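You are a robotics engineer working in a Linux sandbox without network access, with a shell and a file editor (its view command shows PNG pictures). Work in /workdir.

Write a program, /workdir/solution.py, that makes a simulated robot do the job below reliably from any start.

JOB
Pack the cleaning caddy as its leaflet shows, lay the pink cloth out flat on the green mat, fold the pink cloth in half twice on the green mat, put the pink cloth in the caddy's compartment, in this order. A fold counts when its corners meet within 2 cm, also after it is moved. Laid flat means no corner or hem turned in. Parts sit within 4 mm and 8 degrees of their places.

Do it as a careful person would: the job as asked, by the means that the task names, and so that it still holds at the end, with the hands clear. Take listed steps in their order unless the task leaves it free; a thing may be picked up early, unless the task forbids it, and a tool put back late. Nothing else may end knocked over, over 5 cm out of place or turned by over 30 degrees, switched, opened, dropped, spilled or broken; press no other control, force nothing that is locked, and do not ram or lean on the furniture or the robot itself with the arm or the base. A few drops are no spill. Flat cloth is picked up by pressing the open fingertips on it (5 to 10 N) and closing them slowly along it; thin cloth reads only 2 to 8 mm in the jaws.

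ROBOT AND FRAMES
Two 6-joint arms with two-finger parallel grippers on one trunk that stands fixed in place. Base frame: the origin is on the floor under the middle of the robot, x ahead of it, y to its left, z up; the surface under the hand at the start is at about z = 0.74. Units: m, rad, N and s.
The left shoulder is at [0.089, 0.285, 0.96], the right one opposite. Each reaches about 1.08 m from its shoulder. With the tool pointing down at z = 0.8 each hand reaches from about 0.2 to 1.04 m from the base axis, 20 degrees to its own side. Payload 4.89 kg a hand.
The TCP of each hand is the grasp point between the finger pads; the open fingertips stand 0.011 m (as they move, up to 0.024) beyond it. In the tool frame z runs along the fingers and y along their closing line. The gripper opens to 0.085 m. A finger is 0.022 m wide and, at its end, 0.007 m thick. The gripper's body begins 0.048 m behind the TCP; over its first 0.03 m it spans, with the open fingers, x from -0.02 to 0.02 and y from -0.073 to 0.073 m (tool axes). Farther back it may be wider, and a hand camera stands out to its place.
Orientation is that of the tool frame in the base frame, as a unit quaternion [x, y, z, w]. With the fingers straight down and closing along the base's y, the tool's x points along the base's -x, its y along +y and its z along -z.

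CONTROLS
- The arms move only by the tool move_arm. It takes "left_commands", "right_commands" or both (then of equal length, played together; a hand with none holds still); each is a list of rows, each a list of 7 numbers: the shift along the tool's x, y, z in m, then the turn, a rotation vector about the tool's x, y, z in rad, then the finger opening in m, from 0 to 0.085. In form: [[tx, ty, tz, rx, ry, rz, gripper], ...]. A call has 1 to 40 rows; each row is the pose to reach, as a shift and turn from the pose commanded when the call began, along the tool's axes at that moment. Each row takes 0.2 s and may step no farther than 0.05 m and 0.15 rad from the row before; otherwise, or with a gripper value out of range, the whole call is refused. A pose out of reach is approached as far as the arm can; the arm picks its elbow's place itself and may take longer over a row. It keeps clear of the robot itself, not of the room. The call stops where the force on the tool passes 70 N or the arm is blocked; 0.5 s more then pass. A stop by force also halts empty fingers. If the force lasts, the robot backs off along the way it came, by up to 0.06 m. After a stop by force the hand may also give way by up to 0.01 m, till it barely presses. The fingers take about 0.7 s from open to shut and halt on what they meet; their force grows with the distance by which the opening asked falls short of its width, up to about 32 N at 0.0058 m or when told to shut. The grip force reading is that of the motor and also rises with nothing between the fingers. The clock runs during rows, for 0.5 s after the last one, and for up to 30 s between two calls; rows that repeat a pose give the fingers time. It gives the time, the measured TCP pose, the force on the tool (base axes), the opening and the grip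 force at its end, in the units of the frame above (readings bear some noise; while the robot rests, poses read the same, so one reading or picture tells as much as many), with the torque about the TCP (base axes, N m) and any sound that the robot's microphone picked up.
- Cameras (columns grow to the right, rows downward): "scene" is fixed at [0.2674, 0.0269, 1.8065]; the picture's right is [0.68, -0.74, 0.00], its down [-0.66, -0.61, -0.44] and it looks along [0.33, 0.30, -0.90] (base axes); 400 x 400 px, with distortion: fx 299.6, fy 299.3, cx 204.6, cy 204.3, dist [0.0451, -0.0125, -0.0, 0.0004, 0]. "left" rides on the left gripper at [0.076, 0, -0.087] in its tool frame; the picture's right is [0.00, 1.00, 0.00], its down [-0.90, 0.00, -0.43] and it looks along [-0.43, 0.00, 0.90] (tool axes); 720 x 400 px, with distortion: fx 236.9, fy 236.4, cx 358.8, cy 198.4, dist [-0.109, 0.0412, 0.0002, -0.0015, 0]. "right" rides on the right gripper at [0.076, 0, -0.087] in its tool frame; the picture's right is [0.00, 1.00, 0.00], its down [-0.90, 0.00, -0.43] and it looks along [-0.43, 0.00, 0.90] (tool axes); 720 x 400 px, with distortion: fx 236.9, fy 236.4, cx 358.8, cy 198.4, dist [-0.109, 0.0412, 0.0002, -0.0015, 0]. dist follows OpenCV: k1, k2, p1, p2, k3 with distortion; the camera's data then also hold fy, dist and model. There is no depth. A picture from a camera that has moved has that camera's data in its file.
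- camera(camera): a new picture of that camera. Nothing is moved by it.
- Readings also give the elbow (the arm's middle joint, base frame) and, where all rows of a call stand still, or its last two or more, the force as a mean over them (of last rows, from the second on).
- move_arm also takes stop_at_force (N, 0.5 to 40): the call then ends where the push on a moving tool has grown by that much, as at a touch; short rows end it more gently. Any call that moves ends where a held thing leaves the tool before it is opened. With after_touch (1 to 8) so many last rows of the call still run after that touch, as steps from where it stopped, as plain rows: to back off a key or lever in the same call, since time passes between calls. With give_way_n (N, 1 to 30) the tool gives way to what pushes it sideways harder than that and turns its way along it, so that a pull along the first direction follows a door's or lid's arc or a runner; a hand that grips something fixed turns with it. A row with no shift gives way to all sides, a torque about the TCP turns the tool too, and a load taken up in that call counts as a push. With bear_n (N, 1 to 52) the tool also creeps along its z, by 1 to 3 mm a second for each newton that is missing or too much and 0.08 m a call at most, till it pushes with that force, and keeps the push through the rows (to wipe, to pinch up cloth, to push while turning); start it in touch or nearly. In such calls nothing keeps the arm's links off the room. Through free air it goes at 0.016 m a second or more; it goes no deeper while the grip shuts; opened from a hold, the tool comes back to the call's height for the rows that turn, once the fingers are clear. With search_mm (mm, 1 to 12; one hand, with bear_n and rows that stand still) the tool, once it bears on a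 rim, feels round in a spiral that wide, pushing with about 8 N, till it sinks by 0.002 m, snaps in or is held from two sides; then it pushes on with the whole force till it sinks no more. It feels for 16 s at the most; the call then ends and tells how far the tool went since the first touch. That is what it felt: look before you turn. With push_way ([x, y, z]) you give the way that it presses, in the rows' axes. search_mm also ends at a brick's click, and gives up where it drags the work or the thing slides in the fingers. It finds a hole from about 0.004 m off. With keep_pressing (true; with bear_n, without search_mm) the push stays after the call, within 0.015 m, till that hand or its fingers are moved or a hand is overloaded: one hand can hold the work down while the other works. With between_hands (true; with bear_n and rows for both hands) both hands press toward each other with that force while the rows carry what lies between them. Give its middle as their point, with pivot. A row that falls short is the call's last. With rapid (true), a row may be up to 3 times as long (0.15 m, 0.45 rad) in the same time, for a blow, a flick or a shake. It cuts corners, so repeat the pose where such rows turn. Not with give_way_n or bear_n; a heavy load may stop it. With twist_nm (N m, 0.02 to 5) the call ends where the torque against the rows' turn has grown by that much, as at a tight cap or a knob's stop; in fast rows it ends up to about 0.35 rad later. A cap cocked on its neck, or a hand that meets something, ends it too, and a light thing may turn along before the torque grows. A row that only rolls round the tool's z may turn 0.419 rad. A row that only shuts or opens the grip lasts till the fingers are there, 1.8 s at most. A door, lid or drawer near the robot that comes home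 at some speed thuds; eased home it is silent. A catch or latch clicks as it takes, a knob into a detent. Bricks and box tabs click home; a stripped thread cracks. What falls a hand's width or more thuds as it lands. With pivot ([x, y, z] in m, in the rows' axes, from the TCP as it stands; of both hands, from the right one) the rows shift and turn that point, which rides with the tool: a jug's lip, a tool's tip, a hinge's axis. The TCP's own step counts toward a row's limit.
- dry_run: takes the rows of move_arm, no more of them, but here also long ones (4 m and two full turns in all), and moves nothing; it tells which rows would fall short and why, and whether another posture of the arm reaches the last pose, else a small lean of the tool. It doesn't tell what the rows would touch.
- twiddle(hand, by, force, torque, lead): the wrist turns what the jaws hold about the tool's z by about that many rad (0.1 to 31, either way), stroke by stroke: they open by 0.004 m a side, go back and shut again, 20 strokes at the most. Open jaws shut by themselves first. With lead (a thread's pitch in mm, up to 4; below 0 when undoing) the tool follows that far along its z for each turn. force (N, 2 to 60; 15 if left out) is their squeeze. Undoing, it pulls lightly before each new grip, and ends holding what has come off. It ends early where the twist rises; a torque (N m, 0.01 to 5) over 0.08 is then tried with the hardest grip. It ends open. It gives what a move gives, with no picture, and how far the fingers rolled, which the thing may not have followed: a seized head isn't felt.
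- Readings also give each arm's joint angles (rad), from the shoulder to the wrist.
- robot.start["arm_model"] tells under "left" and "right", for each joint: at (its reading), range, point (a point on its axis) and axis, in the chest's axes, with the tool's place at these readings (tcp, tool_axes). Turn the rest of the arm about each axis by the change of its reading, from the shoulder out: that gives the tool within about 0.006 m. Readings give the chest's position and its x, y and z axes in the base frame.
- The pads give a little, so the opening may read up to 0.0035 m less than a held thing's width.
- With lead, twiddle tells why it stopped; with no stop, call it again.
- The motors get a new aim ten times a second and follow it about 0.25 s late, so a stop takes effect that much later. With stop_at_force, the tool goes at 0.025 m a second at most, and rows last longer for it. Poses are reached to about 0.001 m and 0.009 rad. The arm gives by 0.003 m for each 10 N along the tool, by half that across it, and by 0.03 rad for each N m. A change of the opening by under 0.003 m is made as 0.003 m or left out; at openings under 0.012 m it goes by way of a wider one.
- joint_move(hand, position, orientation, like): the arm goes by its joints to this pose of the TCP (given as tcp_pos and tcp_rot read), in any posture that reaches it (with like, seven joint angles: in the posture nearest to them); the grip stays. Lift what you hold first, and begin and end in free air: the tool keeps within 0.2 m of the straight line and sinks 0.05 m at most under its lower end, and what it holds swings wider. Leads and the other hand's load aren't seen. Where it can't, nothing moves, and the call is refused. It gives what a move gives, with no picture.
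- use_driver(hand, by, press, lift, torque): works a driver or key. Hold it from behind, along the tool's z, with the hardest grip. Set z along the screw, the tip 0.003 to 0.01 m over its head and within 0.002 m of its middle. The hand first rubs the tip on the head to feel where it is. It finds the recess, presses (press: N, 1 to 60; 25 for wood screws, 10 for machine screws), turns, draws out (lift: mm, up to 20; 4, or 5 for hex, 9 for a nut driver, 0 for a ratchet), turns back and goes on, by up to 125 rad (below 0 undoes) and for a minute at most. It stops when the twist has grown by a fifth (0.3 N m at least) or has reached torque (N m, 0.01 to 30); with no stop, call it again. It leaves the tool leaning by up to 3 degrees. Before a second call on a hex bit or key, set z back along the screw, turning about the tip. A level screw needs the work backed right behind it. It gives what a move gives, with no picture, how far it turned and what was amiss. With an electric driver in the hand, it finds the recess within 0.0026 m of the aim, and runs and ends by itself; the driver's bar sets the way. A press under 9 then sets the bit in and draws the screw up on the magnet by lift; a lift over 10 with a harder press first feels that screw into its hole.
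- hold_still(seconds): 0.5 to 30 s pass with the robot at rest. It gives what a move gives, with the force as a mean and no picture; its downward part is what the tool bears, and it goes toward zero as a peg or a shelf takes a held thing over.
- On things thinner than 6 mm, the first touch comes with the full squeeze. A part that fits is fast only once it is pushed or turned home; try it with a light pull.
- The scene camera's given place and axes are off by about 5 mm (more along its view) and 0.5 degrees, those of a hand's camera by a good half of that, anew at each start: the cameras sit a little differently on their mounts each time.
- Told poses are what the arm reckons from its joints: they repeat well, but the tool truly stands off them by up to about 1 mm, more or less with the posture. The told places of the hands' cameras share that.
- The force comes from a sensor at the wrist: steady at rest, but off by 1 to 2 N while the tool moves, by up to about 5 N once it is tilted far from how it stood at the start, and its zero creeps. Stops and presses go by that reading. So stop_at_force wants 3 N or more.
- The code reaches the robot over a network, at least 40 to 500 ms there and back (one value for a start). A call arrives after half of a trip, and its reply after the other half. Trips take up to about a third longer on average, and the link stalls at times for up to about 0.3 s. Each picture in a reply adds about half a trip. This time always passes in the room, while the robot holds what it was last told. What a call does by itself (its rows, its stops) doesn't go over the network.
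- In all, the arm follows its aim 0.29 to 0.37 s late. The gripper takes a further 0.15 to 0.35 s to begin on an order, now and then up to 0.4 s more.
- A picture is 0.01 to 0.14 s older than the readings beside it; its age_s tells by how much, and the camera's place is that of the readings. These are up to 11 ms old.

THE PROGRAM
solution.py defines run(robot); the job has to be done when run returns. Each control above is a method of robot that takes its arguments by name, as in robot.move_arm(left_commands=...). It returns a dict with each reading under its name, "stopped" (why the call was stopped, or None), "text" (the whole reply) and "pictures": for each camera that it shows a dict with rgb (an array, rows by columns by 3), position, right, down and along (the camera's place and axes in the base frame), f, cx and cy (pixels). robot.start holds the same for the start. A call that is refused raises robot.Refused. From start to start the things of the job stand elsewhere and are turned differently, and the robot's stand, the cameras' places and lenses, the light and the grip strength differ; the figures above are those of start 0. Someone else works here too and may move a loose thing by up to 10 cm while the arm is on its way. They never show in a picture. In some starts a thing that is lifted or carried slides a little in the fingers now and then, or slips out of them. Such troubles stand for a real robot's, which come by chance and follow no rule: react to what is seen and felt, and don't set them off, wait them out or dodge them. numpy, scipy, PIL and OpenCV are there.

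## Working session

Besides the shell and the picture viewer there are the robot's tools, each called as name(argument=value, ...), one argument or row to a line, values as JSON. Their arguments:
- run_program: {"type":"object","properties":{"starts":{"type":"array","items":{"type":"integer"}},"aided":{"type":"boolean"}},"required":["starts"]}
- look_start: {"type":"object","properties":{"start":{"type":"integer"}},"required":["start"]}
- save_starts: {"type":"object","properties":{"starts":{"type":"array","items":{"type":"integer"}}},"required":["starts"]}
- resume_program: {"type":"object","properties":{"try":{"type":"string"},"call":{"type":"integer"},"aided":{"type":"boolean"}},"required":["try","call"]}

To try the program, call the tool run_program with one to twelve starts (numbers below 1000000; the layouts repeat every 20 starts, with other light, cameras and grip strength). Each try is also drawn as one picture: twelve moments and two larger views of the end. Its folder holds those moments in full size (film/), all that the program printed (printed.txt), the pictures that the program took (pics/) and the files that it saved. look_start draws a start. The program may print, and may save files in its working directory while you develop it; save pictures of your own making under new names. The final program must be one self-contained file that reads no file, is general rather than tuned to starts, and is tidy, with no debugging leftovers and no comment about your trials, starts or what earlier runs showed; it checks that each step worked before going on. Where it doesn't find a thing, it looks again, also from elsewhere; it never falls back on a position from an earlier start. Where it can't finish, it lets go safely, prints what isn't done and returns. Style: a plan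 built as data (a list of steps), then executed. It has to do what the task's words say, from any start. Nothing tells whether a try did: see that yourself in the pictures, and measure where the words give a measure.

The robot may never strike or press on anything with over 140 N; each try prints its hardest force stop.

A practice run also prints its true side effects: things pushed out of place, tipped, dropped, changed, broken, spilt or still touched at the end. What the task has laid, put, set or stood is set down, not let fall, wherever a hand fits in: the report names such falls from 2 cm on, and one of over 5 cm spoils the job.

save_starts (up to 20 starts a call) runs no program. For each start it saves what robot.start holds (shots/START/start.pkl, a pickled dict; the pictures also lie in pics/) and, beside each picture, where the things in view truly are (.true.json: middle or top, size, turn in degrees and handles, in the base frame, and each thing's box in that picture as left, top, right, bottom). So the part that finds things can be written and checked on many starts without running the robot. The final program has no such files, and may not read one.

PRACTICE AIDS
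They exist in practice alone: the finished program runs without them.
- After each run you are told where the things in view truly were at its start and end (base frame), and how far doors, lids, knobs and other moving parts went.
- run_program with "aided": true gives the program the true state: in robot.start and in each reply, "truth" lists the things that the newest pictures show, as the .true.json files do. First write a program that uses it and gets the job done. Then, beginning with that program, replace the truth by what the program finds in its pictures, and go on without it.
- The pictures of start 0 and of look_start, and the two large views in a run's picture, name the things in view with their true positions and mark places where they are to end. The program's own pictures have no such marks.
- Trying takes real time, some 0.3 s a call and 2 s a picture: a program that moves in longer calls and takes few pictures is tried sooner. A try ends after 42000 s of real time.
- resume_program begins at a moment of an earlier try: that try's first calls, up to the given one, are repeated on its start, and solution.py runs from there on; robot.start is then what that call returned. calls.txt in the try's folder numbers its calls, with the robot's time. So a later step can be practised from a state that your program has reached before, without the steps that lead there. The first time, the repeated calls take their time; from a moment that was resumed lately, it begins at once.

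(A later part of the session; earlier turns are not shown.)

```bash
sed -n 520,1060p /tmp/clean.py
```

```text
            moved = Caddy(caddy.middle + p[:2], caddy.yaw + p[2])
            return np.concatenate([edge_misses(view, moved, rows, seat) for view, rows in edges]
                                  + [p[:3] * [30, 30, 5], seat * np.repeat([100, 200], 3)])

        fit = least_squares(misses, np.zeros(9 if calibrate else 3), loss='cauchy', f_scale=150 * reach, x_scale=1e-3)
        caddy = Caddy(caddy.middle + fit.x[:2], caddy.yaw + fit.x[2])
        if calibrate:
            step = Rot.from_rotvec(fit.x[3:6]), fit.x[6:]
            mount = mount[0] * step[0], mount[1] + mount[0].apply(step[1])
            for view in views:
                remount(view, *step)
    axes = np.concatenate([rows[:, 3] for _, rows in edges])
    agreeing = np.abs(fit.fun[:len(axes)]) < 1.0
    if min((agreeing & (axes == 0)).sum(), (agreeing & (axes == 1)).sum()) < 10:
        return None
    return (caddy, mount) if calibrate else caddy


# ---------------------------------------------------------------- seeing the things to pack

Item = namedtuple('Item', 'name well paint grips bands')
Item.radius = property(lambda item: max(radius for _, radius, _ in item.bands))
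Item.height = property(lambda item: item.bands[-1][0])
COLOURED, PLAIN = 1, 2

# As the leaflet shows them: the well's place in the caddy, the colour (hue, spread, least saturation),
# the heights to grip at and the shape (top, radius and look of each band, from the foot up).
ITEMS = (
    Item('alcohol bottle', (0.066, 0.130), (215, 20, 0.36), (0.058,),
         ((0.008, 0.0165, PLAIN), (0.063, 0.017, COLOURED), (0.07, 0.0165, PLAIN), (0.083, 0.009, COLOURED),
          (0.098, 0.003, COLOURED))),
    Item('contact cleaner can', (0.066, 0.072), (2, 13, 0.36), (0.07, 0.085),
         ((0.079, 0.0185, COLOURED), (0.081, 0.019, PLAIN), (0.103, 0.0163, COLOURED))),
    Item('swab tube', (0.0, 0.130), (126, 12, 0.26), (0.065, 0.08),
         ((0.005, 0.014, PLAIN), (0.073, 0.0147, COLOURED), (0.079, 0.015, PLAIN), (0.089, 0.016, COLOURED))),
    Item('flux pen', (0.0, 0.072), (50, 13, 0.36), (0.075, 0.1),
         ((0.011, 0.0085, PLAIN), (0.091, 0.0085, COLOURED), (0.118, 0.006, PLAIN))),
    Item('grease pot', (-0.066, 0.130), (268, 22, 0.2), (0.055,),
         ((0.004, 0.0205, PLAIN), (0.033, 0.0205, COLOURED), (0.039, 0.0205, PLAIN), (0.049, 0.022, COLOURED))),
    Item('solder tube', (-0.066, 0.072), (26, 11, 0.36), (0.065, 0.08),
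         ((0.005, 0.0105, PLAIN), (0.071, 0.011, COLOURED), (0.077, 0.011, PLAIN), (0.086, 0.0115, COLOURED))),
)


def shape_of(item, foot, axis=UP):
    return Cylinder(foot, axis, item.radius, item.height)


class Matcher:
    """Compares the outline that an item would have in some pose with a view."""

    def __init__(self, view, item, around):
        self.view, self.item = view, item
        paint = view.paint(*item.paint)
        rims = np.concatenate(self.rims(around))
        size = np.array(paint.shape[::-1])
        margin = 0.35 * np.ptp(np.clip(rims, 0, size), axis=0).max() + 8
        self.low = np.clip(rims.min(0) - margin, 0, size - 2).astype(int)
        high = np.clip(rims.max(0) + margin, self.low + 2, size).astype(int)
        self.zoom = int(np.clip(360 / (high - self.low).max(), 1, 6))

        def crop(layer):
            return cv2.resize(layer[self.low[1]:high[1], self.low[0]:high[0]].astype(np.float32), None, fx=self.zoom, fy=self.zoom)

        mat = (1 - paint) * view.mat()
        other = 1 - paint - mat
        self.clear, self.paint = crop(view.clear), crop(paint * view.clear)
        self.worth = {COLOURED: crop((paint - mat - 0.25 * other) * view.clear),
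                      PLAIN: crop((0.4 * other - mat - 0.4 * paint) * view.clear)}

    def rims(self, shape):
        """The pixels of the lower and upper rim of each band."""
        first = unit(np.cross(shape.axis, [0.6, 0.7, 0.3]))
        angles = np.linspace(0, 2 * np.pi, 24, endpoint=False)[:, None]
        ring = np.cos(angles) * first + np.sin(angles) * np.cross(shape.axis, first)
        bottoms = (0,) + tuple(band[0] for band in self.item.bands)
        return self.view.project([np.concatenate([shape.foot + z * shape.axis + radius * ring for z in (bottom, top)])
                                  for bottom, (top, radius, _) in zip(bottoms, self.item.bands)])

    def looks(self, shape):
        """Which band's look each pixel would show, the nearer bands drawn over the farther."""
        drawn = np.zeros(self.clear.shape, np.uint8)
        eye = (self.view.position - shape.foot) @ shape.axis
        for (top, _, look), rim in sorted(zip(self.item.bands, self.rims(shape)), key=lambda pair: -abs(eye - pair[0][0])):
            corners = np.clip(((rim - self.low + 0.5) * self.zoom - 0.5) * 16, -1e6, 1e6).astype(np.int32)
            cv2.fillConvexPoly(drawn, cv2.convexHull(corners), look, cv2.LINE_8, 4)
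        return drawn

    def score(self, shape):
        drawn = self.looks(shape)
        return float(sum(worth[drawn == look].sum() for look, worth in self.worth.items())) / self.zoom ** 2

    def agreement(self, shape):
        """How well the item's colour in the view and in the drawing overlap, from 0 to 1."""
        drawn = self.looks(shape) == COLOURED
        return float(self.paint[drawn].sum() / (self.clear[drawn].sum() + self.paint[~drawn].sum() + 20 * self.zoom ** 2))


def best_pose(views, item, posed, count, step=0.008, finest=0.0003):
    """The shape posed(p) that fits the views best, after its score; p holds `count` lengths that begin at zero."""
    matchers = [Matcher(view, item, posed(np.zeros(count))) for view in views]

    def score(p):
        return sum(matcher.score(posed(p)) for matcher in matchers)

    moves = np.array([move for move in itertools.product((-1, 0, 1), repeat=count) if 0 < np.count_nonzero(move) < 3])
    best, top = np.zeros(count), score(np.zeros(count))
    for _ in range(40):
        scores = [score(best + step * move) for move in moves]
        if max(scores) > top:
            best, top = best + step * moves[np.argmax(scores)], max(scores)
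        elif step > finest:
            step /= 2
        else:
            break
    return top, posed(best)


def agreement(view, item, shape):
    return Matcher(view, item, shape).agreement(shape)


def refit(view, item, shape, step=0.008):
    """How well the item fits the view when standing near this place, and where it stands then."""
    _, fitted = best_pose([view], item, lambda p: shape_of(item, shape.foot + at(p, 0)), 2, step)
    return agreement(view, item, fitted), fitted


def patches_of(view, item):
    """The largest patches of the item's colour: each one's middle pixel, and where on the bench that is, roughly."""
    patches = cv2.morphologyEx((view.paint(*item.paint) * view.clear > 0.6).astype(np.uint8), cv2.MORPH_CLOSE, np.ones((5, 5)))
    _, _, stats, middles = cv2.connectedComponentsWithStats(cv2.morphologyEx(patches, cv2.MORPH_OPEN, np.ones((3, 3))))
    for index in 1 + np.argsort(-stats[1:, cv2.CC_STAT_AREA])[:4]:
        xy = view.on_level(middles[index], MAT_Z + item.height / 2)[0]
        scale = view.focal[0] / np.linalg.norm(at(xy, MAT_Z + item.height / 2) - view.position)
        if stats[index, cv2.CC_STAT_AREA] > (0.009 * scale) ** 2:
            yield middles[index], xy


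def spot_item(view, item, on_bench):
    """The item's shape if this view shows it standing on the mat, else None."""
    best = (0.5, None)
    for _, xy in patches_of(view, item):
        if on_bench(xy) and best[0] <= 0.75:
            best = max(best, refit(view, item, shape_of(item, at(xy, MAT_Z))), key=lambda pair: pair[0])
    return best[1]


def tumbled(item, middle, axis):
    """Shapes near this one, shifted by three lengths and tipped by two more if they are given."""
    first = unit(np.cross(axis, [0.6, 0.7, 0.3]))
    tips = np.array([first, np.cross(axis, first)]) * 2 / item.height

    def posed(p):
        tipped = unit(axis + p[3:] @ tips[:len(p) - 3])
        return shape_of(item, middle + p[:3] - tipped * item.height / 2, tipped)
    return posed


def spot_fallen(views, item, near):
    """The item's shape, however it rests, from close views of the place `near`; None if they do not show it."""
    sights = [(view, next((pixel for pixel, xy in patches_of(view, item) if np.linalg.norm(xy - near) < 0.09), None)) for view in views]
    views, rays = [view for view, pixel in sights if pixel is not None], [view.rays(pixel)[0] for view, pixel in sights if pixel is not None]
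    if len(views) < 2:
        return None
    across = [np.eye(3) - np.outer(unit(ray), unit(ray)) for ray in rays]
    middle = np.linalg.solve(sum(across), sum(matrix @ view.position for matrix, view in zip(across, views)))
    axes = [UP] + [at(heading(angle), 0) for angle in np.arange(8) * np.pi / 8]
    _, shape = max((best_pose(views, item, tumbled(item, middle, axis), 3, finest=0.004) for axis in axes), key=lambda fit: fit[0])
    _, shape = best_pose(views, item, tumbled(item, shape.middle, shape.axis), 5, finest=0.002)
    fits = [best_pose(views, item, tumbled(item, shape.middle + slide * shape.axis, end * shape.axis), 5, 0.002)
            for end in (1, -1) for slide in (-0.012, 0, 0.012)]
    _, shape = max(fits, key=lambda fit: fit[0])
    if shape.axis[2] > 0.97 or abs(shape.axis[2]) * item.height < 0.008:
        _, shape = best_pose(views, item, tumbled(item, shape.middle, UP if shape.axis[2] > 0.5 else unit(at(shape.axis, 0))), 3, 0.001)
    return shape if max(agreement(view, item, shape) for view in views) > 0.55 else None


# ---------------------------------------------------------------- knowing the bench

PARKED = {'left': (0.42, 0.32, 1.1), 'right': (0.45, -0.3, 1.05)}

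# Lookouts: the TCP's shift from the mat's front left corner, its height, yaw and pitch.
LOOKOUTS = (((0.1, -0.28), 1.1, 0.0, 0.1), ((0.12, -0.48), 1.08, 0.0, 0.0), ((0.2, -0.3), 1.06, -1.3, -0.4),
            ((0.15, -0.45), 1.06, 1.2, 0.0), ((0.05, -0.18), 1.04, -0.4, -0.1))

# Close views of the caddy from all sides, by which the camera is calibrated: the same, from the caddy's middle.
CLOSE_VIEWS = (((0.0, 0.0), 0.9, 0.0, 0.0), ((-0.02, 0.02), 0.9, -1.57, -0.6), ((-0.08, 0.0), 0.92, -2.5, -0.2),
               ((-0.04, -0.02), 0.92, 1.2, 0.1))

# Close views of an item that may have fallen: the same, from its place.
PEEKS = (((0.02, 0.0), 0.9, 0.0, 0.0), ((0.0, -0.11), 0.9, 0.0, 0.0), ((-0.08, 0.0), 0.9, 0.0, 0.25), ((0.0, 0.11), 0.9, 0.0, 0.0),
         ((0.0, -0.02), 0.88, -1.57, -0.65), ((-0.03, -0.08), 0.92, 1.2, 0.1), ((-0.07, -0.05), 0.88, -2.1, -0.6),
         ((0.03, -0.17), 0.9, 0.0, 0.0), ((-0.12, -0.1), 0.94, 0.5, 0.3), ((-0.08, -0.17), 0.9, 0.0, 0.25))


class Bench:
    """What the robot has seen of the bench."""

    def __init__(self, rig):
        self.rig = rig
        self.mount = Rot.identity(), np.zeros(3)
        self.mat_rgb = self.corner = self.room = self.zone = self.view = self.cloth = self.spots = None
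        self.packed, self.tried, self.let_go_at, self.folds = set(), set(), {}, 0

    @property
    def caddy(self):
        return self.room.things['caddy']

    def look(self):
        rig = self.rig
        data = rig.robot.camera(camera='left')['pictures']['left']
        view = View(data, rig.position('left'), rig.turn('left'), rig.width('left'), self.mat_rgb)
        remount(view, *self.mount)
        self.mat_rgb = view.mat_rgb
        return view

    def views(self, origin, lookouts, load=None):
        """Yields a view from each of the lookouts that the left hand can get to."""
        for shift, z, yaw, pitch in lookouts:
            position, turn, opening = at(origin + shift, z), down(yaw, pitch), OPEN if load is None else self.rig.grip['left']
            if room_for(self.rig, self.room, 'left', position, turn, opening, load).min() < -0.002:
                continue
            try:
                travel(self.rig, self.room, 'left', position, turn, opening, load)
            except NoWay:
                continue
            yield self.look()

    def within_reach(self, xy):
        return self.corner[0] - 0.05 < xy[0] < self.room.boards_x + 0.04 and self.corner[1] - 0.82 < xy[1] < self.corner[1] + 0.04

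    def note_items(self, view, but=None):
        """Notes the loose items that this view shows and returns their names."""
        seen = {item.name: spot_item(view, item, self.within_reach) for item in ITEMS if item.name not in self.packed | {but}}
        seen = {name: shape for name, shape in seen.items() if shape is not None}
        self.room.things.update(seen)
        return set(seen)

    def hidden(self, view, name):
        """Whether another item stands between the camera and this one."""
        shape = self.room.things[name]
        sight = np.linspace(view.position, shape.middle, 40)
        return any(self.room.things[item.name].distance(sight).min() < 0.006
                   for item in ITEMS if item.name != name and item.name in self.room.things)

    def note_caddy(self, view, anywhere=False):
        """Notes the caddy's place if this view shows it: near where it was or, in a wide view, anywhere."""
        rough = spot_caddy(view) if anywhere else self.caddy
        caddy = rough and fit_caddy([view], rough)
        if caddy:
            self.room.things['caddy'] = caddy
            self.room.things.update({item.name: self.seat_of(item) for item in ITEMS if item.name in self.packed})
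        return bool(caddy)

    def seat_of(self, item):
        return shape_of(item, at(self.caddy.place(item.well), Caddy.FLOOR_Z))

    def find_caddy(self, load=None):
        if not any(self.note_caddy(view, anywhere=True) for view in self.views(self.corner, LOOKOUTS, load)):
            raise Trouble('the caddy is not to be seen')

    def find_items(self, names):
        missing = set(names)
        for view in self.views(self.corner, LOOKOUTS if missing else ()):
            missing -= self.note_items(view)
            if not missing:
                break
        return missing

    def find_fallen(self, item):
        """Notes the pose of an item that may have fallen over, or into the caddy."""
        self.room.things.pop(item.name, None)
        for view in itertools.chain(self.views(self.corner, LOOKOUTS), self.views(self.caddy.middle, CLOSE_VIEWS)):
            self.note_items(view, but=item.name)
            for near in [xy for _, xy in patches_of(view, item) if self.within_reach(xy)][:2]:
                shape = spot_fallen(list(itertools.islice(self.views(near, PEEKS), 3)), item, near)
                if shape:
                    self.room.things[item.name] = shape
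                    return
        raise Trouble('the %s is not to be seen' % item.name)


def survey(bench):
    """Finds the mat, the caddy and the items, and calibrates the camera on the caddy."""
    rig = bench.rig
    for shift, pitch in (((0, 0, 0), 0.25), ((-0.04, -0.1, 0.06), 0.15), ((0.06, 0.0, 0.08), 0.05)):
        rig.follow({'left': [(np.add(PARKED['left'], shift), down(0, pitch), OPEN)], 'right': [(PARKED['right'], down(), OPEN)]})
        view = bench.look()
        bounds = mat_bounds(view)
        if bounds:
            break
    else:
        raise Trouble('the mat is not to be seen')
    bench.corner = np.array(bounds[:2])
    bench.room = Room(bounds[1] + 0.021, bounds[2] - 0.03)
    bench.note_items(view)
    bench.find_caddy()
    bench.room.boards_x = max(bench.room.boards_x, bench.caddy.middle[0] + Caddy.HALF[0] + 0.01)
    bench.find_items(item.name for item in ITEMS if item.name not in bench.room.things)
    fitted = fit_caddy(list(bench.views(bench.caddy.middle, CLOSE_VIEWS)), bench.caddy, calibrate=True)
    if not fitted:
        raise Trouble('the caddy is not where it was seen')
    bench.room.things['caddy'], bench.mount = fitted


# ---------------------------------------------------------------- packing

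Grasp = namedtuple('Grasp', 'position turn goal end_turn opening rise')
YAWS = np.radians(np.arange(-150, 151, 10))


def holds(item, shape, grip, pitch, depth):
    """The hand's poses (yaws, positions, turns) at the item: pitched against its axis, the fingertips `depth` past it."""
    slant, way = np.arccos(shape.axis[2]), angle_of(shape.axis)
    yaws = YAWS if abs(shape.axis[2]) > 0.98 else wrap(way + np.array([0, np.pi]))
    turns = Rot.from_rotvec(slant * np.cross(UP, at(heading(way), 0))) * Rot.concatenate([down(yaw, pitch) for yaw in yaws])
    return yaws, shape.foot + shape.axis * grip - turns.apply(UP) * (tip_reach(2 * item.radius) - depth), turns


def choose_grasp(bench, item, goal, needed):
    """The grip that leaves the most room, at least the `needed`, both where the item is and at its goal; or None."""
    shape, opening = bench.room.things[item.name], 2 * item.radius + 0.014
    slants = np.arccos([shape.axis[2], goal.axis[2]])
    if slants[1] > 0.9:
        grips, pitches = item.height * np.array([0.5, 0.35, 0.65]), np.outer([1.57, 1.25, 1.9, 0.9, 2.2, 2.4], [1, -1]).ravel()
    elif slants[0] > 0.9:
        grips, pitches = np.subtract(item.grips, 0.02), (0.7, 0.8, 0.95, 0.55, -0.8, -0.95, -1.1)
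    else:
        grips, pitches = np.subtract(item.grips, 0.02), (0, -0.2, -0.35, -0.5, -0.65, -0.8, 0.2, 0.35, 0.5)
    best = (-np.inf, None)
    for deepest, grip, pitch in itertools.product((0.02, 0.007) if slants[0] > 0.3 else (0.02,), grips, pitches):
        leans = np.abs(slants - abs(pitch))
        if leans.max() > 1.12:
            continue
        depth = min([deepest] + [(item.radius - 0.002 - 0.011 * np.sin(lean)) / np.cos(lean) for lean in leans[slants > 0.9]])
        ends = [holds(item, place, grip + depth * (slants[1] < 0.9), pitch, depth) for place in (shape, goal)]
        gaps = [np.min([room_for(bench.rig, bench.room, 'left', positions + z * UP, turns, opening - less, skip=[item.name])
                        for z, less in stages], axis=0).clip(max=0.012)
                for (_, positions, turns), stages in zip(ends, (((0.14, 0), (0, 0), (0, 0.016)), ((0.14, 0.006), (0, 0.006))))]
        (yaws, positions, turns), (end_yaws, _, end_turns) = ends
        score = (np.minimum(gaps[0][:, None], gaps[1]) + 0.3 * (gaps[0][:, None] + gaps[1]) - 0.0006 * np.abs(yaws[:, None] - end_yaws)
                 - 0.0001 * np.abs(end_yaws) - 0.003 * leans[1] - 0.6 * (0.02 - deepest))
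        score[(gaps[0][:, None] < needed) | (gaps[1] < (-0.01 if slants[1] < 0.9 else -0.002))] = -np.inf
        (i, j), rise = np.unravel_index(np.argmax(score), score.shape), (item.height - grip + 0.05 - depth) * UP
        if score[i, j] > best[0]:
            best = score[i, j], Grasp(positions[i], turns[int(i)], goal, end_turns[int(j)], opening, rise)
        if best[0] > 0.0185:
            break
    return best[1]


def hover_over(bench, grasp):
    travel(bench.rig, bench.room, 'left', grasp.position + grasp.rise, grasp.turn, grasp.opening, sink=grasp.rise[2])


def reach_round(bench, item, grasp):
    """Lowers the open fingers round the item. Tells whether they got there and it is seen between them."""
    rig = bench.rig
    rig.go('left', grasp.position + grasp.rise - 0.015 * UP, grasp.turn)
    if not rig.go('left', grasp.position, grasp.turn, step=0.005, stop_at_force=8):
        view = bench.look()
        if bench.hidden(view, item.name) or agreement(view, item, bench.room.things[item.name]) > 0.5:
            return True
    rig.go('left', grasp.position + grasp.rise, grasp.turn, step=0.025)
    return False


def approach(bench, item):
    """Brings the open fingers round the standing item, following it if it has been moved, and returns the grasp."""
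    things = bench.room.things
    for _ in range(3):
        if item.name not in things and bench.find_items([item.name]):
            break
        grasp, planned = choose_grasp(bench, item, bench.seat_of(item), -0.01), things[item.name].foot
        if grasp is None:
            break
        hover_over(bench, grasp)
        if item.name not in bench.note_items(bench.look()):
            del things[item.name]
            continue
        shift = things[item.name].foot - planned
        grasp = grasp._replace(position=grasp.position + shift)
        if np.linalg.norm(shift) < 0.007 and reach_round(bench, item, grasp):
            return grasp
    raise Trouble('could not get the fingers round the %s' % item.name)


class Held:
    """An item in the left hand."""

    def __init__(self, rig, item, shape):
        self.rig, self.item, self.width = rig, item, rig.width('left')
        to_tool = rig.turn('left').inv()
        self.foot = to_tool.apply(shape.foot - rig.position('left')) * [1, 0, 1]
        heights = np.linspace(0.6 * item.radius, item.height - item.radius, 4)
        self.balls = self.foot + heights[:, None] * to_tool.apply(shape.axis), np.full(4, item.radius)

    def foot_z(self):
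        return (self.rig.position('left') + self.rig.turn('left').apply(self.foot))[2]

    def tcp_for(self, xy, z, turn):
        return at(xy, z) - turn.apply(self.foot)

    def check(self):
        if abs(self.rig.width('left') - self.width) > 0.0035:
            raise Trouble('the %s has slipped from the fingers' % self.item.name)


def push_into_well(bench, held, turn):
    """Lowers the item into its well, feeling for it where it meets the rim. Tells whether it went home.

    An item that keeps stopping well under the rim is home too: it has slid down in the fingers.
    """
    rig, aim = bench.rig, bench.caddy.place(held.item.well)
    for attempt in range(4):
        rig.go('left', held.tcp_for(aim, Caddy.RIM_Z + 0.008, turn), turn, step=0.02)
        free = rig.force('left')
        if attempt == 3:
            rig.fingers(['left'], [rig.grip['left']] * 3, bear_n=12, search_mm=9, push_way=turn.inv().apply(-UP).tolist())
        else:
            rig.go('left', held.tcp_for(aim, Caddy.FLOOR_Z - 0.003, turn), turn, step=0.004, stop_at_force=8)
        if held.foot_z() > Caddy.FLOOR_Z + 0.003:
            rig.go('left', rig.position('left') - 0.003 * UP, rest=2)
            if (rig.force('left') - free)[2] < 3:
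                rig.go('left', rig.position('left') - (held.foot_z() - Caddy.FLOOR_Z + 0.003) * UP, step=0.004, stop_at_force=10)
        held.check()
        if held.foot_z() < (Caddy.RIM_Z - 0.007 if attempt else Caddy.FLOOR_Z + 0.01):
            return True
        aim = aim + 0.0015 * unit((rig.force('left') - free)[:2])
    return False


def take(bench, item, grasp):
    """Grips the item that is between the fingers and lifts it."""
    rig, stood = bench.rig, bench.room.things.pop(item.name)
    rig.fingers(['left'], [2 * item.radius - 0.007])
    if abs(rig.width('left') - 2 * item.radius + 0.002) > (0.005 if stood.axis[2] > 0.9 else 0.0065):
        rig.fingers(['left'], [grasp.opening])
        rig.go('left', grasp.position + grasp.rise, step=0.025)
        raise Trouble('the fingers have missed the %s' % item.name)
    held = Held(rig, item, stood)
    rig.go('left', grasp.position + 0.05 * UP, step=0.025)
    held.check()
    return held


def put_in_well(bench, item, grasp):
    """Takes the item that is between the fingers, carries it to its well and pushes it home."""
    rig, room, held = bench.rig, bench.room, take(bench, item, grasp)

    def hover(z):
        position = held.tcp_for(bench.caddy.place(item.well), z, grasp.end_turn)
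        travel(rig, room, 'left', position, grasp.end_turn, load=held.balls, sink=z - Caddy.FLOOR_Z)
        held.check()

    hover(MAT_Z + 0.14)
    if not bench.note_caddy(bench.look()):
        if not any(bench.note_caddy(view) for view in bench.views(bench.caddy.middle, [((-0.03, 0.0), 1.0, 0.0, 0.0)], held.balls)):
            bench.find_caddy(held.balls)
        hover(MAT_Z + 0.14)
    seated = push_into_well(bench, held, grasp.end_turn)
    if not seated:
        rig.go('left', rig.position('left') + 0.05 * UP, step=0.025)
        travel(rig, room, 'left', grasp.position + 0.03 * UP, grasp.turn, load=held.balls)
        rig.go('left', grasp.position - 0.004 * UP, step=0.004, stop_at_force=4)
    rig.fingers(['left'], [grasp.opening - 0.006])
    rig.go('left', rig.position('left') + grasp.rise, step=0.025)
    if not seated:
        raise Trouble('the %s does not go into its well' % item.name)
    seat = bench.seat_of(item)
    fit, shape = refit(bench.look(), item, seat, 0.002)
    if fit < 0.4 or np.linalg.norm(shape.foot - seat.foot) > 0.012:
        raise Trouble('the %s is not seen in its well' % item.name)


def resting_places(bench, item):
    """The item lying in the middle of the empty compartment, the handiest way round first."""
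    middle = at(bench.caddy.place(Caddy.COMPARTMENT), Caddy.FLOOR_Z + item.radius)
    return [shape_of(item, middle - axis * item.height / 2, axis) for axis in (at(heading(angle), 0) for angle in (-2.4, -0.8, 2.4))]


def lay_ready(bench, item, grasp):
    """Takes the item that is between the fingers and lays it down where it can be gripped for its well."""
    rig, held = bench.rig, take(bench, item, grasp)
    position = held.tcp_for(grasp.goal.foot, grasp.goal.foot[2], grasp.end_turn)
    travel(rig, bench.room, 'left', position + 0.05 * UP, grasp.end_turn, load=held.balls, sink=0.05)
    held.check()
    rig.go('left', position - 0.004 * UP, step=0.005, stop_at_force=4)
    rig.fingers(['left'], [grasp.opening])
    rig.go('left', position + 0.08 * UP, step=0.025)


def rake(bench, item):
    """Rolls a lying item out from where the fingers cannot get round it."""
    rig, room, shape, plans = bench.rig, bench.room, bench.room.things[item.name], []
    across = unit(np.cross(UP, shape.axis))

    def freedom(way):
        path = shape.middle + np.linspace(0.01, 0.05, 5)[:, None] * way
        gaps = [thing.distance(path).min() for name, thing in room.things.items() if name != item.name]
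        return min(*gaps, path[:, 0].min() - bench.corner[0], 0.8 * item.radius) - 0.003 * way[1]

    way = max((across, -across), key=freedom)
    yaws = wrap(angle_of(shape.axis) + np.arange(4) * np.pi / 2)
    turns = Rot.concatenate([Rot.from_rotvec(lean * at(heading(angle), 0)) * down(yaw)
                             for lean, angle in ((0, 0), (0.4, 0), (0.4, -0.8), (0.7, 0), (0.7, -0.8)) for yaw in yaws])
    for behind, along in itertools.product(np.linspace(item.radius + 0.009, 0, 5), (0, -0.25, 0.25)):
        tip = shape.middle + along * item.height * shape.axis - behind * way + UP * np.sqrt(max(item.radius ** 2 - max(behind - 0.007, 0) ** 2, 0))
        positions = tip - turns.apply(UP) * tip_reach(0)
        gaps = np.min([room_for(rig, room, 'left', positions + shift, turns, 0.0, skip=[item.name])
                       for shift in (0.06 * UP, -0.007 * UP, 0.04 * way)], axis=0)
        scores = 10 * np.minimum(gaps + 0.003, 0) + behind - 0.01 * abs(along) - 0.0002 * np.arange(len(gaps))
        plans.append((scores.max(), positions[np.argmax(scores)], turns[int(np.argmax(scores))], behind))
    score, position, turn, behind = max(plans, key=lambda plan: plan[0])
    if score < -0.06:
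        raise Trouble('no room to get at the %s' % item.name)
    travel(rig, room, 'left', position + 0.06 * UP, turn, 0.0, sink=0.06)
    rig.go('left', position + 0.015 * UP, step=0.02)
    rig.go('left', position - 0.004 * UP, step=0.003, stop_at_force=3)
    rig.go('left', rig.position('left') + 0.035 * way, step=0.003, bear_n=3)
    rig.go('left', rig.position('left') + 0.07 * UP, step=0.025)


def hover_over_fallen(bench, item, goals):
    """Takes the hand over the item, for the first of these goals that a grasp can serve. Returns that grasp, or None."""
    needed = -0.01 if bench.room.things[item.name].axis[2] > 0.97 else -0.002
    for grasp in filter(None, (choose_grasp(bench, item, goal, needed) for goal in goals)):
        try:
            hover_over(bench, grasp)
        except NoWay:
            continue
        return grasp
    return None


def retrieve(bench, item):
    """Packs an item that may have fallen anywhere, even into its well; it is first moved if it lies badly for that."""
    for _ in range(6):
        bench.find_caddy()
        bench.find_fallen(item)
```

```bash
sed -n 1060,1500p /tmp/clean.py
```

```text
        bench.find_fallen(item)
        shape, seat = bench.room.things[item.name], bench.seat_of(item)
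        if shape.axis[2] > 0.97 and np.linalg.norm(shape.foot - seat.foot) < 0.006:
            return
        grasp = hover_over_fallen(bench, item, [seat] + resting_places(bench, item))
        if grasp and reach_round(bench, item, grasp):
            if grasp.goal is seat:
                return put_in_well(bench, item, grasp)
            lay_ready(bench, item, grasp)
        elif abs(shape.axis[2]) < 0.9:
            rake(bench, item)
    raise Trouble('the %s cannot be gripped for its well' % item.name)


def pack(bench, item):
    if item.name not in bench.tried:
        bench.tried.add(item.name)
        put_in_well(bench, item, approach(bench, item))
    else:
        retrieve(bench, item)
    bench.packed.add(item.name)
    bench.room.things[item.name] = bench.seat_of(item)


# ---------------------------------------------------------------- seeing the cloth

CLOTH = 0.294
DIAGONAL = 0.41
CLOTH_PAINT = (332, 20, 0.25)
Tip = namedtuple('Tip', 'xy out angle')


def cloth_mask(view, points):
    red, green = view.colour[..., 0], view.colour[..., 1]
    near = cv2.dilate((view.paint(*CLOTH_PAINT) * view.clear > 0.5).astype(np.uint8), np.ones((5, 5)))
    return ndimage.binary_opening(view.sample((red - green) / (red + green) * near, points) > 0.12, iterations=2)


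class Outline:
    """The cloth's outline at some height, as points 2 mm apart, counter-clockwise."""

    def __init__(self, view, grid, mask, z):
        line = ndimage.gaussian_filter1d(grid.outline(mask), 1.5, axis=0, mode='wrap')
        line = np.r_[line, line[:1]]
        run = np.r_[0, np.cumsum(np.linalg.norm(np.diff(line, axis=0), axis=1))]
        self.line = np.stack([np.interp(np.arange(0, run[-1], 0.002), run, column) for column in line.T], 1)
        moments = cv2.moments((1000 * self.line).astype(np.float32))
        self.area = moments['m00'] / 1e6
        self.middle = np.array([moments['m10'], moments['m01']]) / moments['m00'] / 1000
        beyond = self.line + 0.008 * np.array([unit(p - self.middle) for p in self.line])
        self.whole = view.sample(view.clear, np.c_[beyond, np.full(len(beyond), z)][None]).min() > 0.5

    def tips(self):
        """The outline's convex bends, and points along its plain stretches: where each points, and what angle it encloses."""
        def step(count):
            return np.roll(self.line, -count, 0)

        def enclosed(ahead, behind):
            return np.arctan2(cross2(ahead, behind), (ahead * behind).sum(1)) % (2 * np.pi)

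        bend = enclosed(step(10) - self.line, step(-10) - self.line)
        ahead, behind = step(19) - step(3), step(-19) - step(-3)
        angle = enclosed(ahead, behind)
        peaks = (bend == ndimage.minimum_filter1d(bend, 17, mode='wrap')) & (bend < np.radians(152)) & (angle < np.radians(155))
        plain = ~ndimage.maximum_filter1d(peaks, 29, mode='wrap') & (np.arange(len(peaks)) % 12 == 0) & (angle < np.radians(195))
        return [Tip(self.line[i], heading(angle_of(ahead[i]) + angle[i] / 2 + np.pi), angle[i]) for i in np.flatnonzero(peaks | plain)]

    def frame(self):
        """The corners of the four-sided figure that fits the outline, and how far the two stray from each other."""
        corners = cv2.boxPoints(cv2.minAreaRect((1000 * self.line).astype(np.float32))).astype(float) / 1000
        if cross2(corners[1] - corners[0], corners[2] - corners[1]) < 0:
            corners = corners[::-1]
        for _ in range(2):
            borders = np.linspace(corners, np.roll(corners, -1, 0), 60)
            side = np.linalg.norm(self.line[:, None, None] - borders, axis=-1).min(1).argmin(1)
            if np.bincount(side, minlength=4).min() < 8:
                return corners, np.inf
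            lines = [cv2.fitLine((1000 * self.line[side == k][3:-3]).astype(np.float32), cv2.DIST_HUBER, 0, 0.01, 0.01).reshape(2, 2)
                     for k in range(4)]
            corners = np.array([p + d * cross2(q - p, e) / (cross2(d, e) + 1e-9)
                                for (d, p), (e, q) in zip(lines[-1:] + lines, lines)], float) / 1000
        borders = np.linspace(corners, np.roll(corners, -1, 0), 100).reshape(-1, 2)
        gaps = np.linalg.norm(self.line[:, None] - borders, axis=-1)
        return corners, max(gaps.min(0).max(), gaps.min(1).max())

    def corners(self):
        """The outermost points toward the frame's corners."""
        frame, _ = self.frame()
        return self.line[np.argmax(self.line @ (frame - np.roll(frame, 2, 0)).T, axis=0)]

    def nearest(self, xy):
        return self.line[np.argmin(np.linalg.norm(self.line - xy, axis=1))]


def spot_cloth(view, z=MAT_Z + 0.003):
    grid = Grid(view.on_level(view.centre, z)[0], 0.42, 0.001)
    mask = cloth_mask(view, grid.points(z))
    if mask.sum() * grid.cell ** 2 < 0.005:
        return None
    return Outline(view, grid, mask, z)


def free_width(view, front, left):
    """Where the free stretch of mat that begins at `left` ends on the right."""
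    grid = Grid((front + 0.19, left - 0.38), np.array([0.17, 0.18]), 0.002)
    points = grid.points(MAT_Z)
    free = (view.sample(view.paint(146, 28, 0.13), points) > 0.5) | ndimage.binary_dilation(cloth_mask(view, points), iterations=8)
    taken = ndimage.binary_opening(~free & (view.sample(view.clear, points) > 0.9), iterations=2).any(0)
    return np.max(grid.xy[0, taken, 1], initial=grid.low[1])


# ---------------------------------------------------------------- handling the cloth

Spot = namedtuple('Spot', 'xy out flip opening lean', defaults=[0.0])
Spot.yaw = property(lambda spot: wrap(angle_of(spot.out) + spot.flip))
Spot.turn = property(lambda spot: Rot.from_rotvec(spot.lean * np.cross(UP, at(spot.out, 0))) * down(spot.yaw))
Release = namedtuple('Release', 'xy belief')

# The last stations of a laying: the hand comes down backward, so that the held tip lands outward.
LANDING = ((-0.016, 0.024, 0),) * 2 + ((0, 0.005, 0),)

# Then the fingers, bearing on the cloth, open its ridge and take up the slack: their opening, and how far they have drawn.
SMOOTHING = [(0, 0)] * 3 + [(opening, 0) for opening in np.arange(0.012, 0.045, 0.004)] + [(0.044, drawn) for drawn in (0, 0.008, 0.016, 0.024, 0.024)]

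# How often the cloth is looked at and worked on before the step counts as failed.
ROUNDS = 16


class Zone:
    """The free part of the mat, in which the cloth is worked."""

    def __init__(self, front, back, right, left):
        self.front, self.back, self.right, self.left = front, back, right, left
        self.middle = np.array([front + 0.18, (right + left) / 2])


def tip_pose(rig, hand, tip, turn, opening=0.0):
    """The way point that has the fingertips at `tip`, with the tool leaned outward as far as the reach needs."""
    out = unit(at(tip[:2] - rig.arms[hand].points[0, :2], 0))
    turns = Rot.from_rotvec(np.arange(0, 0.9, 0.06)[:, None] * np.cross(out, UP)) * turn
    positions = tip - turns.apply(UP) * tip_reach(opening)
    best = int(np.argmax(rig.arms[hand].solve(positions + 0.008 * out, turns)[1]))
    return positions[best], turns[best], opening


def tip_of(rig, hand):
    return rig.position(hand) + rig.turn(hand).apply(UP) * tip_reach(rig.width(hand))


def leeway(bench, ways, out_of_reach=-1.0, transit=True):
    """The least gap, to the room or between the arms, along these ways and, with `transit`, on the way to them."""
    rig = bench.rig
    count = len(next(iter(ways.values())))
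    ways = {hand: ways.get(hand, [(rig.position(hand), None, None)] * count) for hand in HANDS}
    first = 1 if transit else len(rig.trace({hand: way[:1] for hand, way in ways.items()}, step=0.04, spin=0.2)['left']) - 1
    balls, gaps = [], []
    for hand, way in rig.trace(ways, step=0.04, spin=0.2).items():
        centres, radii, reached = body_balls(rig, hand, np.array([p for p, _, _ in way[first:]]),
                                             Rot.concatenate([r for _, r, _ in way[first:]]), 0.04)
        balls.append((centres, radii + 0.024 * (np.arange(-len(radii), 0) == WRIST_BALL)))
        gaps.append(min(bench.room.clearance(centres, radii).min() + 0.008, np.inf if reached.all() else out_of_reach))
    (left, left_radii), (right, right_radii) = balls
    return min(*gaps, (np.linalg.norm(left[:, :, None] - right[:, None], axis=-1) - left_radii[:, None] - right_radii).min())


def wrist_allows(hand, *yaws):
    return all(-2.9 < SIDE[hand] * yaw < 2.45 for yaw in yaws)


def aside(bench, hand):
    """Where a hand waits, out of the other's way and view."""
    zone = bench.zone
    return at((min(zone.front - 0.04, 0.42), zone.left + 0.22 if hand == 'left' else zone.right - 0.1), 1.06), down(), OPEN


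def raised(rig, hand, z=0.9):
    """The way point over the hand: away from the other hand if that is near, and drawn in as far as the reach needs."""
    apart = at(rig.position(hand) - rig.position(OTHER[hand]), 0)
    above = at(rig.position(hand), max(rig.position(hand)[2], z)) + unit(apart) * max(0.11 - np.linalg.norm(apart) / 2, 0)
    places = above + np.arange(0, 0.1, 0.02)[:, None] * unit(at(rig.arms[hand].points[0] - above, 0))
    return places[np.argmax(rig.arms[hand].solve(places, rig.turn(hand))[1])], None, None


def part_hands(bench, ways):
    """Raises both hands and leads them along these ways: at once, one after the other, or by way of their waiting places."""
    rig = bench.rig
    up = {hand: raised(rig, hand, 0.87) for hand in HANDS}
    detours = [dict(left=[], right=[])] + [{first: ways[first][:1], OTHER[first]: [up[OTHER[first]]]} for first in HANDS]
    detours += [{first: [aside(bench, first)] * 2, second: [up[second], aside(bench, second)]} for first, second in OTHER.items()]
    options = []
    for detour in detours:
        option = {hand: [up[hand]] + detour[hand] + ways[hand] for hand in HANDS}
        options.append((leeway(bench, option, 0.0) - 0.001 * len(options), option))
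        if options[-1][0] > 0.002:
            break
    stopped = rig.follow(max(options, key=lambda option: option[0])[1])
    if stopped:
        raise Trouble(stopped)


def see_cloth(bench, above=None, height=0.3, z=MAT_Z + 0.003, yaw=0.0):
    """The cloth's whole outline: from straight `above` a point if one is given, else from over the zone."""
    rig, zone = bench.rig, bench.zone
    eyes = [] if above is None else [(above, height, down(yaw, -0.15))]
    eyes += [(zone.middle + shift, 0.46, down()) for shift in ((-0.07, 0), (0.05, 0), (-0.15, 0), (-0.07, 0.22), (-0.07, -0.15))]
    for xy, rise, turn in eyes:
        tcp = at(xy, MAT_Z + rise) - turn.apply(CAMERA)
        part_hands(bench, {'left': [tip_pose(rig, 'left', tcp + turn.apply(UP) * tip_reach(OPEN), turn, OPEN)], 'right': [aside(bench, 'right')]})
        bench.view = bench.look()
        outline = spot_cloth(bench.view, z)
        if outline and outline.whole:
            return outline
    raise Trouble('the cloth is not to be seen whole')


def find_zone(bench):
    """Measures the free stretch of mat beside the caddy."""
    front, left = bench.corner[0], bench.caddy.place(Caddy.HALF * [[-1, -1], [1, -1]])[:, 1].min()
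    back = min(bench.room.boards_x, front + 0.41)
    bench.zone = Zone(front, back, left - 0.46, left)
    see_cloth(bench)
    bench.zone = Zone(front, back, np.clip(free_width(bench.view, front, left), left - 0.5, left - 0.36), left)


def pinch_ways(bench, spots):
    """Way points down to just over the cloth; a hand that has no spot goes aside."""
    ways = {hand: [aside(bench, hand)] * 3 for hand in HANDS}
    for hand, spot in spots.items():
        ways[hand] = [(at(spot.xy - [back, 0], MAT_Z + rise + 0.011 * spot.lean) - spot.turn.apply(UP) * tip_reach(spot.opening), spot.turn, spot.opening)
                      for back, rise in ((0.03, 0.1), (0, 0.04), (0, 0.007))]
    return ways


def holding(rig, hands=HANDS, least=0.0012):
    return [hand for hand in hands if rig.grip[hand] == 0 and least < rig.width(hand) < 0.016]


def let_go(rig, hands, opening=0.04):
    rig.fingers(hands, [opening])
    rig.follow({hand: [(rig.position(hand) - 0.07 * rig.turn(hand).apply(UP), None, None)] for hand in hands})


def lift_off(rig, hands):
    rig.follow({hand: [(rig.position(hand) + rise * UP, None, None) for rise in (0.002, 0.005, 0.025)] for hand in hands})


def pinch(bench, spots, force=7, least=0.00215):
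    """Pinches the cloth up at these spots; a hand that gets no firm hold tries again a little farther in."""
    rig, empty = bench.rig, dict(spots)
    bench.spots = spots
    stopped = rig.follow(pinch_ways(bench, spots))
    for attempt in range(4):
        if stopped:
            break
        rig.send({hand: [[0, 0, 0, 0, 0, 0, opening] for opening in [spot.opening] * 2 + list(np.linspace(spot.opening, 0.012, 4)) + [0, 0]]
                  for hand, spot in empty.items()}, bear_n=force)
        empty = {hand: spot._replace(xy=spot.xy - 0.004 * spot.out, opening=spot.opening + 0.005)
                 for hand, spot in empty.items() if not holding(rig, [hand], least)}
        if not empty:
            return
        rig.fingers(list(empty), [0.015])
        rig.follow({hand: [(rig.position(hand) + 0.025 * UP, None, None)] for hand in empty})
        stopped = rig.follow({hand: pinch_ways(bench, empty)[hand][1:] for hand in empty}, rest=2)
    let_go(rig, list(spots))
    raise Trouble('the fingers have missed the cloth')


def carry(rig, ways, **options):
    """Moves the hands that hold the cloth, and checks that they still hold it."""
    stopped = rig.follow(ways, **options)
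    if len(holding(rig, ways)) < len(ways):
        raise Trouble('the cloth has slipped from the fingers')
    if stopped and 'stop_at_force' not in options:
        raise Trouble(stopped)


def laying_way(rig, hand, end, way, turn, stations):
    """Way points along `way` to `end`; each station tells how far back and how high the fingertips are, and how the tool leans."""
    axis = np.cross(UP, at(way, 0))
    return [tip_pose(rig, hand, at(end - back * way, MAT_Z + rise), Rot.from_rotvec(lean * axis) * turn)
            for back, rise, lean in stations]


def dragging(length, run):
    """Stations that sweep the lower end of a cloth, hanging `length` low, back along the mat and draw the rest out after it."""
    return (run, length + 0.025, 0), (run - 0.1, length - 0.035, 0), *LANDING


def trail(bench, hand):
    """Lets the cloth hang from the hand that holds it and trails it out across the zone. Returns where it was let go."""
    rig, zone, plans = bench.rig, bench.zone, []
    ends = np.array([[zone.front + 0.07, zone.left], [zone.back - 0.05, zone.right + 0.08]])
    here, yaw_now = tip_of(rig, hand), yaw_of(rig.turn(hand))
    for start, end in (ends, ends[::-1]):
        yaw = wrap(angle_of(end - start) + bench.spots[hand].flip)
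        way = [tip_pose(rig, hand, at(here + share * (at(zone.middle, 0) - here), max(here[2], MAT_Z + rise)),
                        down(yaw_now + share * (yaw - yaw_now))) for share, rise in ((0, 0.05), (0.9, 0.37))]
        way += laying_way(rig, hand, end, unit(end - start), down(yaw), dragging(0.375, np.linalg.norm(end - start)))
        gap = leeway(bench, {hand: way, OTHER[hand]: [aside(bench, OTHER[hand])] * len(way)})
        plans.append((min(gap, 0.005) + wrist_allows(hand, yaw) - 0.001 * abs(yaw - yaw_now), way, end))
    _, way, end = max(plans, key=lambda plan: plan[0])
    carry(rig, {hand: way[:3]}, step=0.04, rest=5)
    carry(rig, {hand: way[3:]}, step=0.03)
    let_go(rig, [hand])
    return {hand: end}


def lay_down(bench):
    """Frees the hands after a mishap; what one still holds of the cloth is trailed out. Returns where that was let go."""
    rig = bench.rig
    kept = holding(rig)[:1]
    free = [hand for hand in HANDS if hand not in kept]
    rig.fingers(free, [0.04])
    rig.follow({hand: [raised(rig, hand), aside(bench, hand)] for hand in free})
    try:
        return trail(bench, *kept) if kept else {}
    except Trouble:
        let_go(rig, kept)
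        return {}


# ---------------------------------------------------------------- laying the cloth flat

def spot_at(tip, flip, toward):
    """Where and how to pinch the cloth at a tip of its outline.

    A square corner is pinched so that the ridge runs along the weave, beside the hem that leads more nearly `toward` a point.
    """
    if not np.radians(68) < tip.angle < np.radians(112):
        return Spot(tip.xy - np.interp(np.degrees(tip.angle), [50, 140], [0.026, 0.02]) * tip.out, tip.out, flip, 0.04)
    side = np.copysign(1, cross2(toward - tip.xy, tip.out))
    hem = angle_of(-tip.out) + side * tip.angle / 2
    along = 0.018 + max(0.035 / np.tan(tip.angle), -0.003)
    return Spot(tip.xy + along * heading(hem) + 0.028 * heading(hem - side * np.pi / 2), -heading(hem), flip, 0.04)


def plan_pick(bench, tip):
    """The spot at which one hand can best pinch the cloth by this tip, or None."""
    plans = []
    for hand, flip in itertools.product(HANDS, (0, np.pi)):
        spots = {hand: spot_at(tip, flip, bench.zone.middle)}
        if wrist_allows(hand, spots[hand].yaw):
            gap = leeway(bench, pinch_ways(bench, spots))
            if gap > 0:
                plans.append((min(gap, 0.01) - 0.002 * abs(spots[hand].yaw), spots))
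    return max(plans, key=lambda plan: plan[0])[1:] if plans else None


def pick_and_trail(bench, spots):
    pinch(bench, spots)
    return trail(bench, *spots)


def plan_spread(bench, outline, first, second, turn_over):
    """How both hands can lift the cloth by these two tips and turn it to face the robot, or None."""
    rig, zone, plans = bench.rig, bench.zone, []
    for tips in (dict(zip(HANDS, pair)) for pair in ((first, second), (second, first))):
        places = {hand: spot_at(tips[hand], 0, tips[OTHER[hand]].xy).xy for hand in HANDS}
        chord, middle = places['left'] - places['right'], (places['left'] + places['right']) / 2
        swing, span = wrap(np.pi / 2 - angle_of(chord)), max(np.linalg.norm(chord) - 0.03, 0.17)
        face = np.sign(cross2(chord, outline.middle - middle))
        way = -face if turn_over else face
        if abs(swing) > 2.0:
            continue
        for flips in itertools.product((0, np.pi), repeat=2):
            spots = {hand: spot_at(tips[hand], flip, tips[OTHER[hand]].xy) for hand, flip in zip(HANDS, flips)}
            yaws = {hand: spots[hand].yaw + swing + wrap(SIDE[hand] * (2 - face) * np.pi / 4 - angle_of(tips[hand].out) - swing)
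                    for hand in HANDS}
            if not all(wrist_allows(hand, spots[hand].yaw, yaws[hand]) for hand in HANDS):
                continue
            ways, lift = pinch_ways(bench, spots), {hand: [] for hand in HANDS}
            for hand, (share, rise) in itertools.product(HANDS, ((0, 0.05), (0.25, 0.15), (0.6, 0.26), (1, 0.33))):
                xy = (middle + share * (zone.middle - [0.03 * way, 0] - middle)
                      + SIDE[hand] * heading(angle_of(chord) + share * swing) * (span + (0.02 if not share else 0)) / 2)
                lift[hand].append(tip_pose(rig, hand, at(xy, MAT_Z + rise), down(spots[hand].yaw + share * (yaws[hand] - spots[hand].yaw))))
            gap = leeway(bench, {hand: ways[hand] + lift[hand] for hand in HANDS})
            if gap > 0:
                effort = abs(swing) - 2 * face + 0.5 * sum(abs(spots[hand].yaw) + abs(yaws[hand]) for hand in HANDS)
                plans.append((min(gap, 0.01) - 0.002 * effort, spots, lift, yaws, way))
    return max(plans, key=lambda plan: plan[0])[1:] if plans else None


def spread(bench, spots, lift, yaws, way):
    """Holds the cloth up taut between both hands and draws it out on the mat. Returns where it was let go.

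    Going forward it is drawn up over the bench's front edge, which turns out whatever is tucked under.
    """
    rig, zone = bench.rig, bench.zone
    pinch(bench, spots)
    carry(rig, lift, step=0.04)
    carry(rig, {hand: [(np.array([x, zone.middle[1] + SIDE[hand] * 0.185, z]), None, None)]
                for hand in HANDS for x, _, z in [rig.position(hand)]}, step=0.0025, stop_at_force=4)
    span = np.linalg.norm(tip_of(rig, 'left') - tip_of(rig, 'right'))
    if span > 0.35:
        raise Trouble('the hands hold opposite corners')
    if way > 0:
        end, stations = zone.front + 0.245, ((0.315, 0.27, 0), (0.315, 0.11, 0), (0.21, 0.06, 0), *LANDING)
    else:
        end = zone.front + 0.09
        stations = dragging(np.interp(span, [0.27, 0.3], [0.25, 0.235]), zone.back + 0.04 - end)
    ends, ahead = {hand: np.array([end, zone.middle[1] + SIDE[hand] * (span / 2 - 0.003)]) for hand in HANDS}, np.array([way, 0])
    lay = {hand: laying_way(rig, hand, ends[hand], ahead, down(yaws[hand]), stations) for hand in HANDS}
    carry(rig, {hand: lay[hand][:1] for hand in HANDS}, step=0.025, rest=5)
    carry(rig, {hand: lay[hand][1:] for hand in HANDS}, step=0.03)
    rig.follow({hand: [tip_pose(rig, hand, at(ends[hand] + (opening / 2 + drawn) * ahead, MAT_Z + 0.005), down(yaws[hand]), opening)
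                       for opening, drawn in SMOOTHING] for hand in HANDS}, bear_n=4)
    lift_off(rig, HANDS)
    return {hand: xy + 0.05 * ahead for hand, xy in ends.items()}


def plan_shove(bench, outline):
    """How one hand can press on the middle of a cloth that lies off the middle of the zone, or None."""
    if np.linalg.norm(outline.middle - bench.zone.middle) > 0.06:
        return plan_pick(bench, Tip(outline.middle + [0.01, 0], heading(0), np.pi))
    return None


def shove(bench, spots):
    """Slides the cloth to the middle of the zone under the fingertips."""
    rig, (hand,) = bench.rig, spots
    ways = pinch_ways(bench, spots)
    rig.follow({each: way[:2] for each, way in ways.items()})
    rig.go(hand, ways[hand][2][0] - 0.006 * UP, step=0.005, stop_at_force=3)
    rig.go(hand, at(bench.zone.middle - [0.03, 0], rig.position(hand)[2]), step=0.02, bear_n=5)
    let_go(rig, [hand])
    return {}


def short_lines(outline):
    """The lines of the weave, along the hems and midway between them, that fall short: their ends and what they lack."""
    frame, _ = outline.frame()
    lines = []
    for a, b, c, d in (frame, np.roll(frame, 1, 0)):
        ends = [np.array([outline.nearest(a + share * (d - a)), outline.nearest(b + share * (c - b))]) for share in (0.5, 0.11, 0.89)]
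        lacks = [CLOTH - np.linalg.norm(first - second) for first, second in ends]
        lines += [line for line, least in zip(zip(ends, lacks), [0.004] + [max(lacks[0], 0) + 0.004] * 2) if line[1] > least]
    return lines


def cut_corners(outline):
    """The corners that are turned in: where the outline ends there, the direction out and the depth that is missing."""
```

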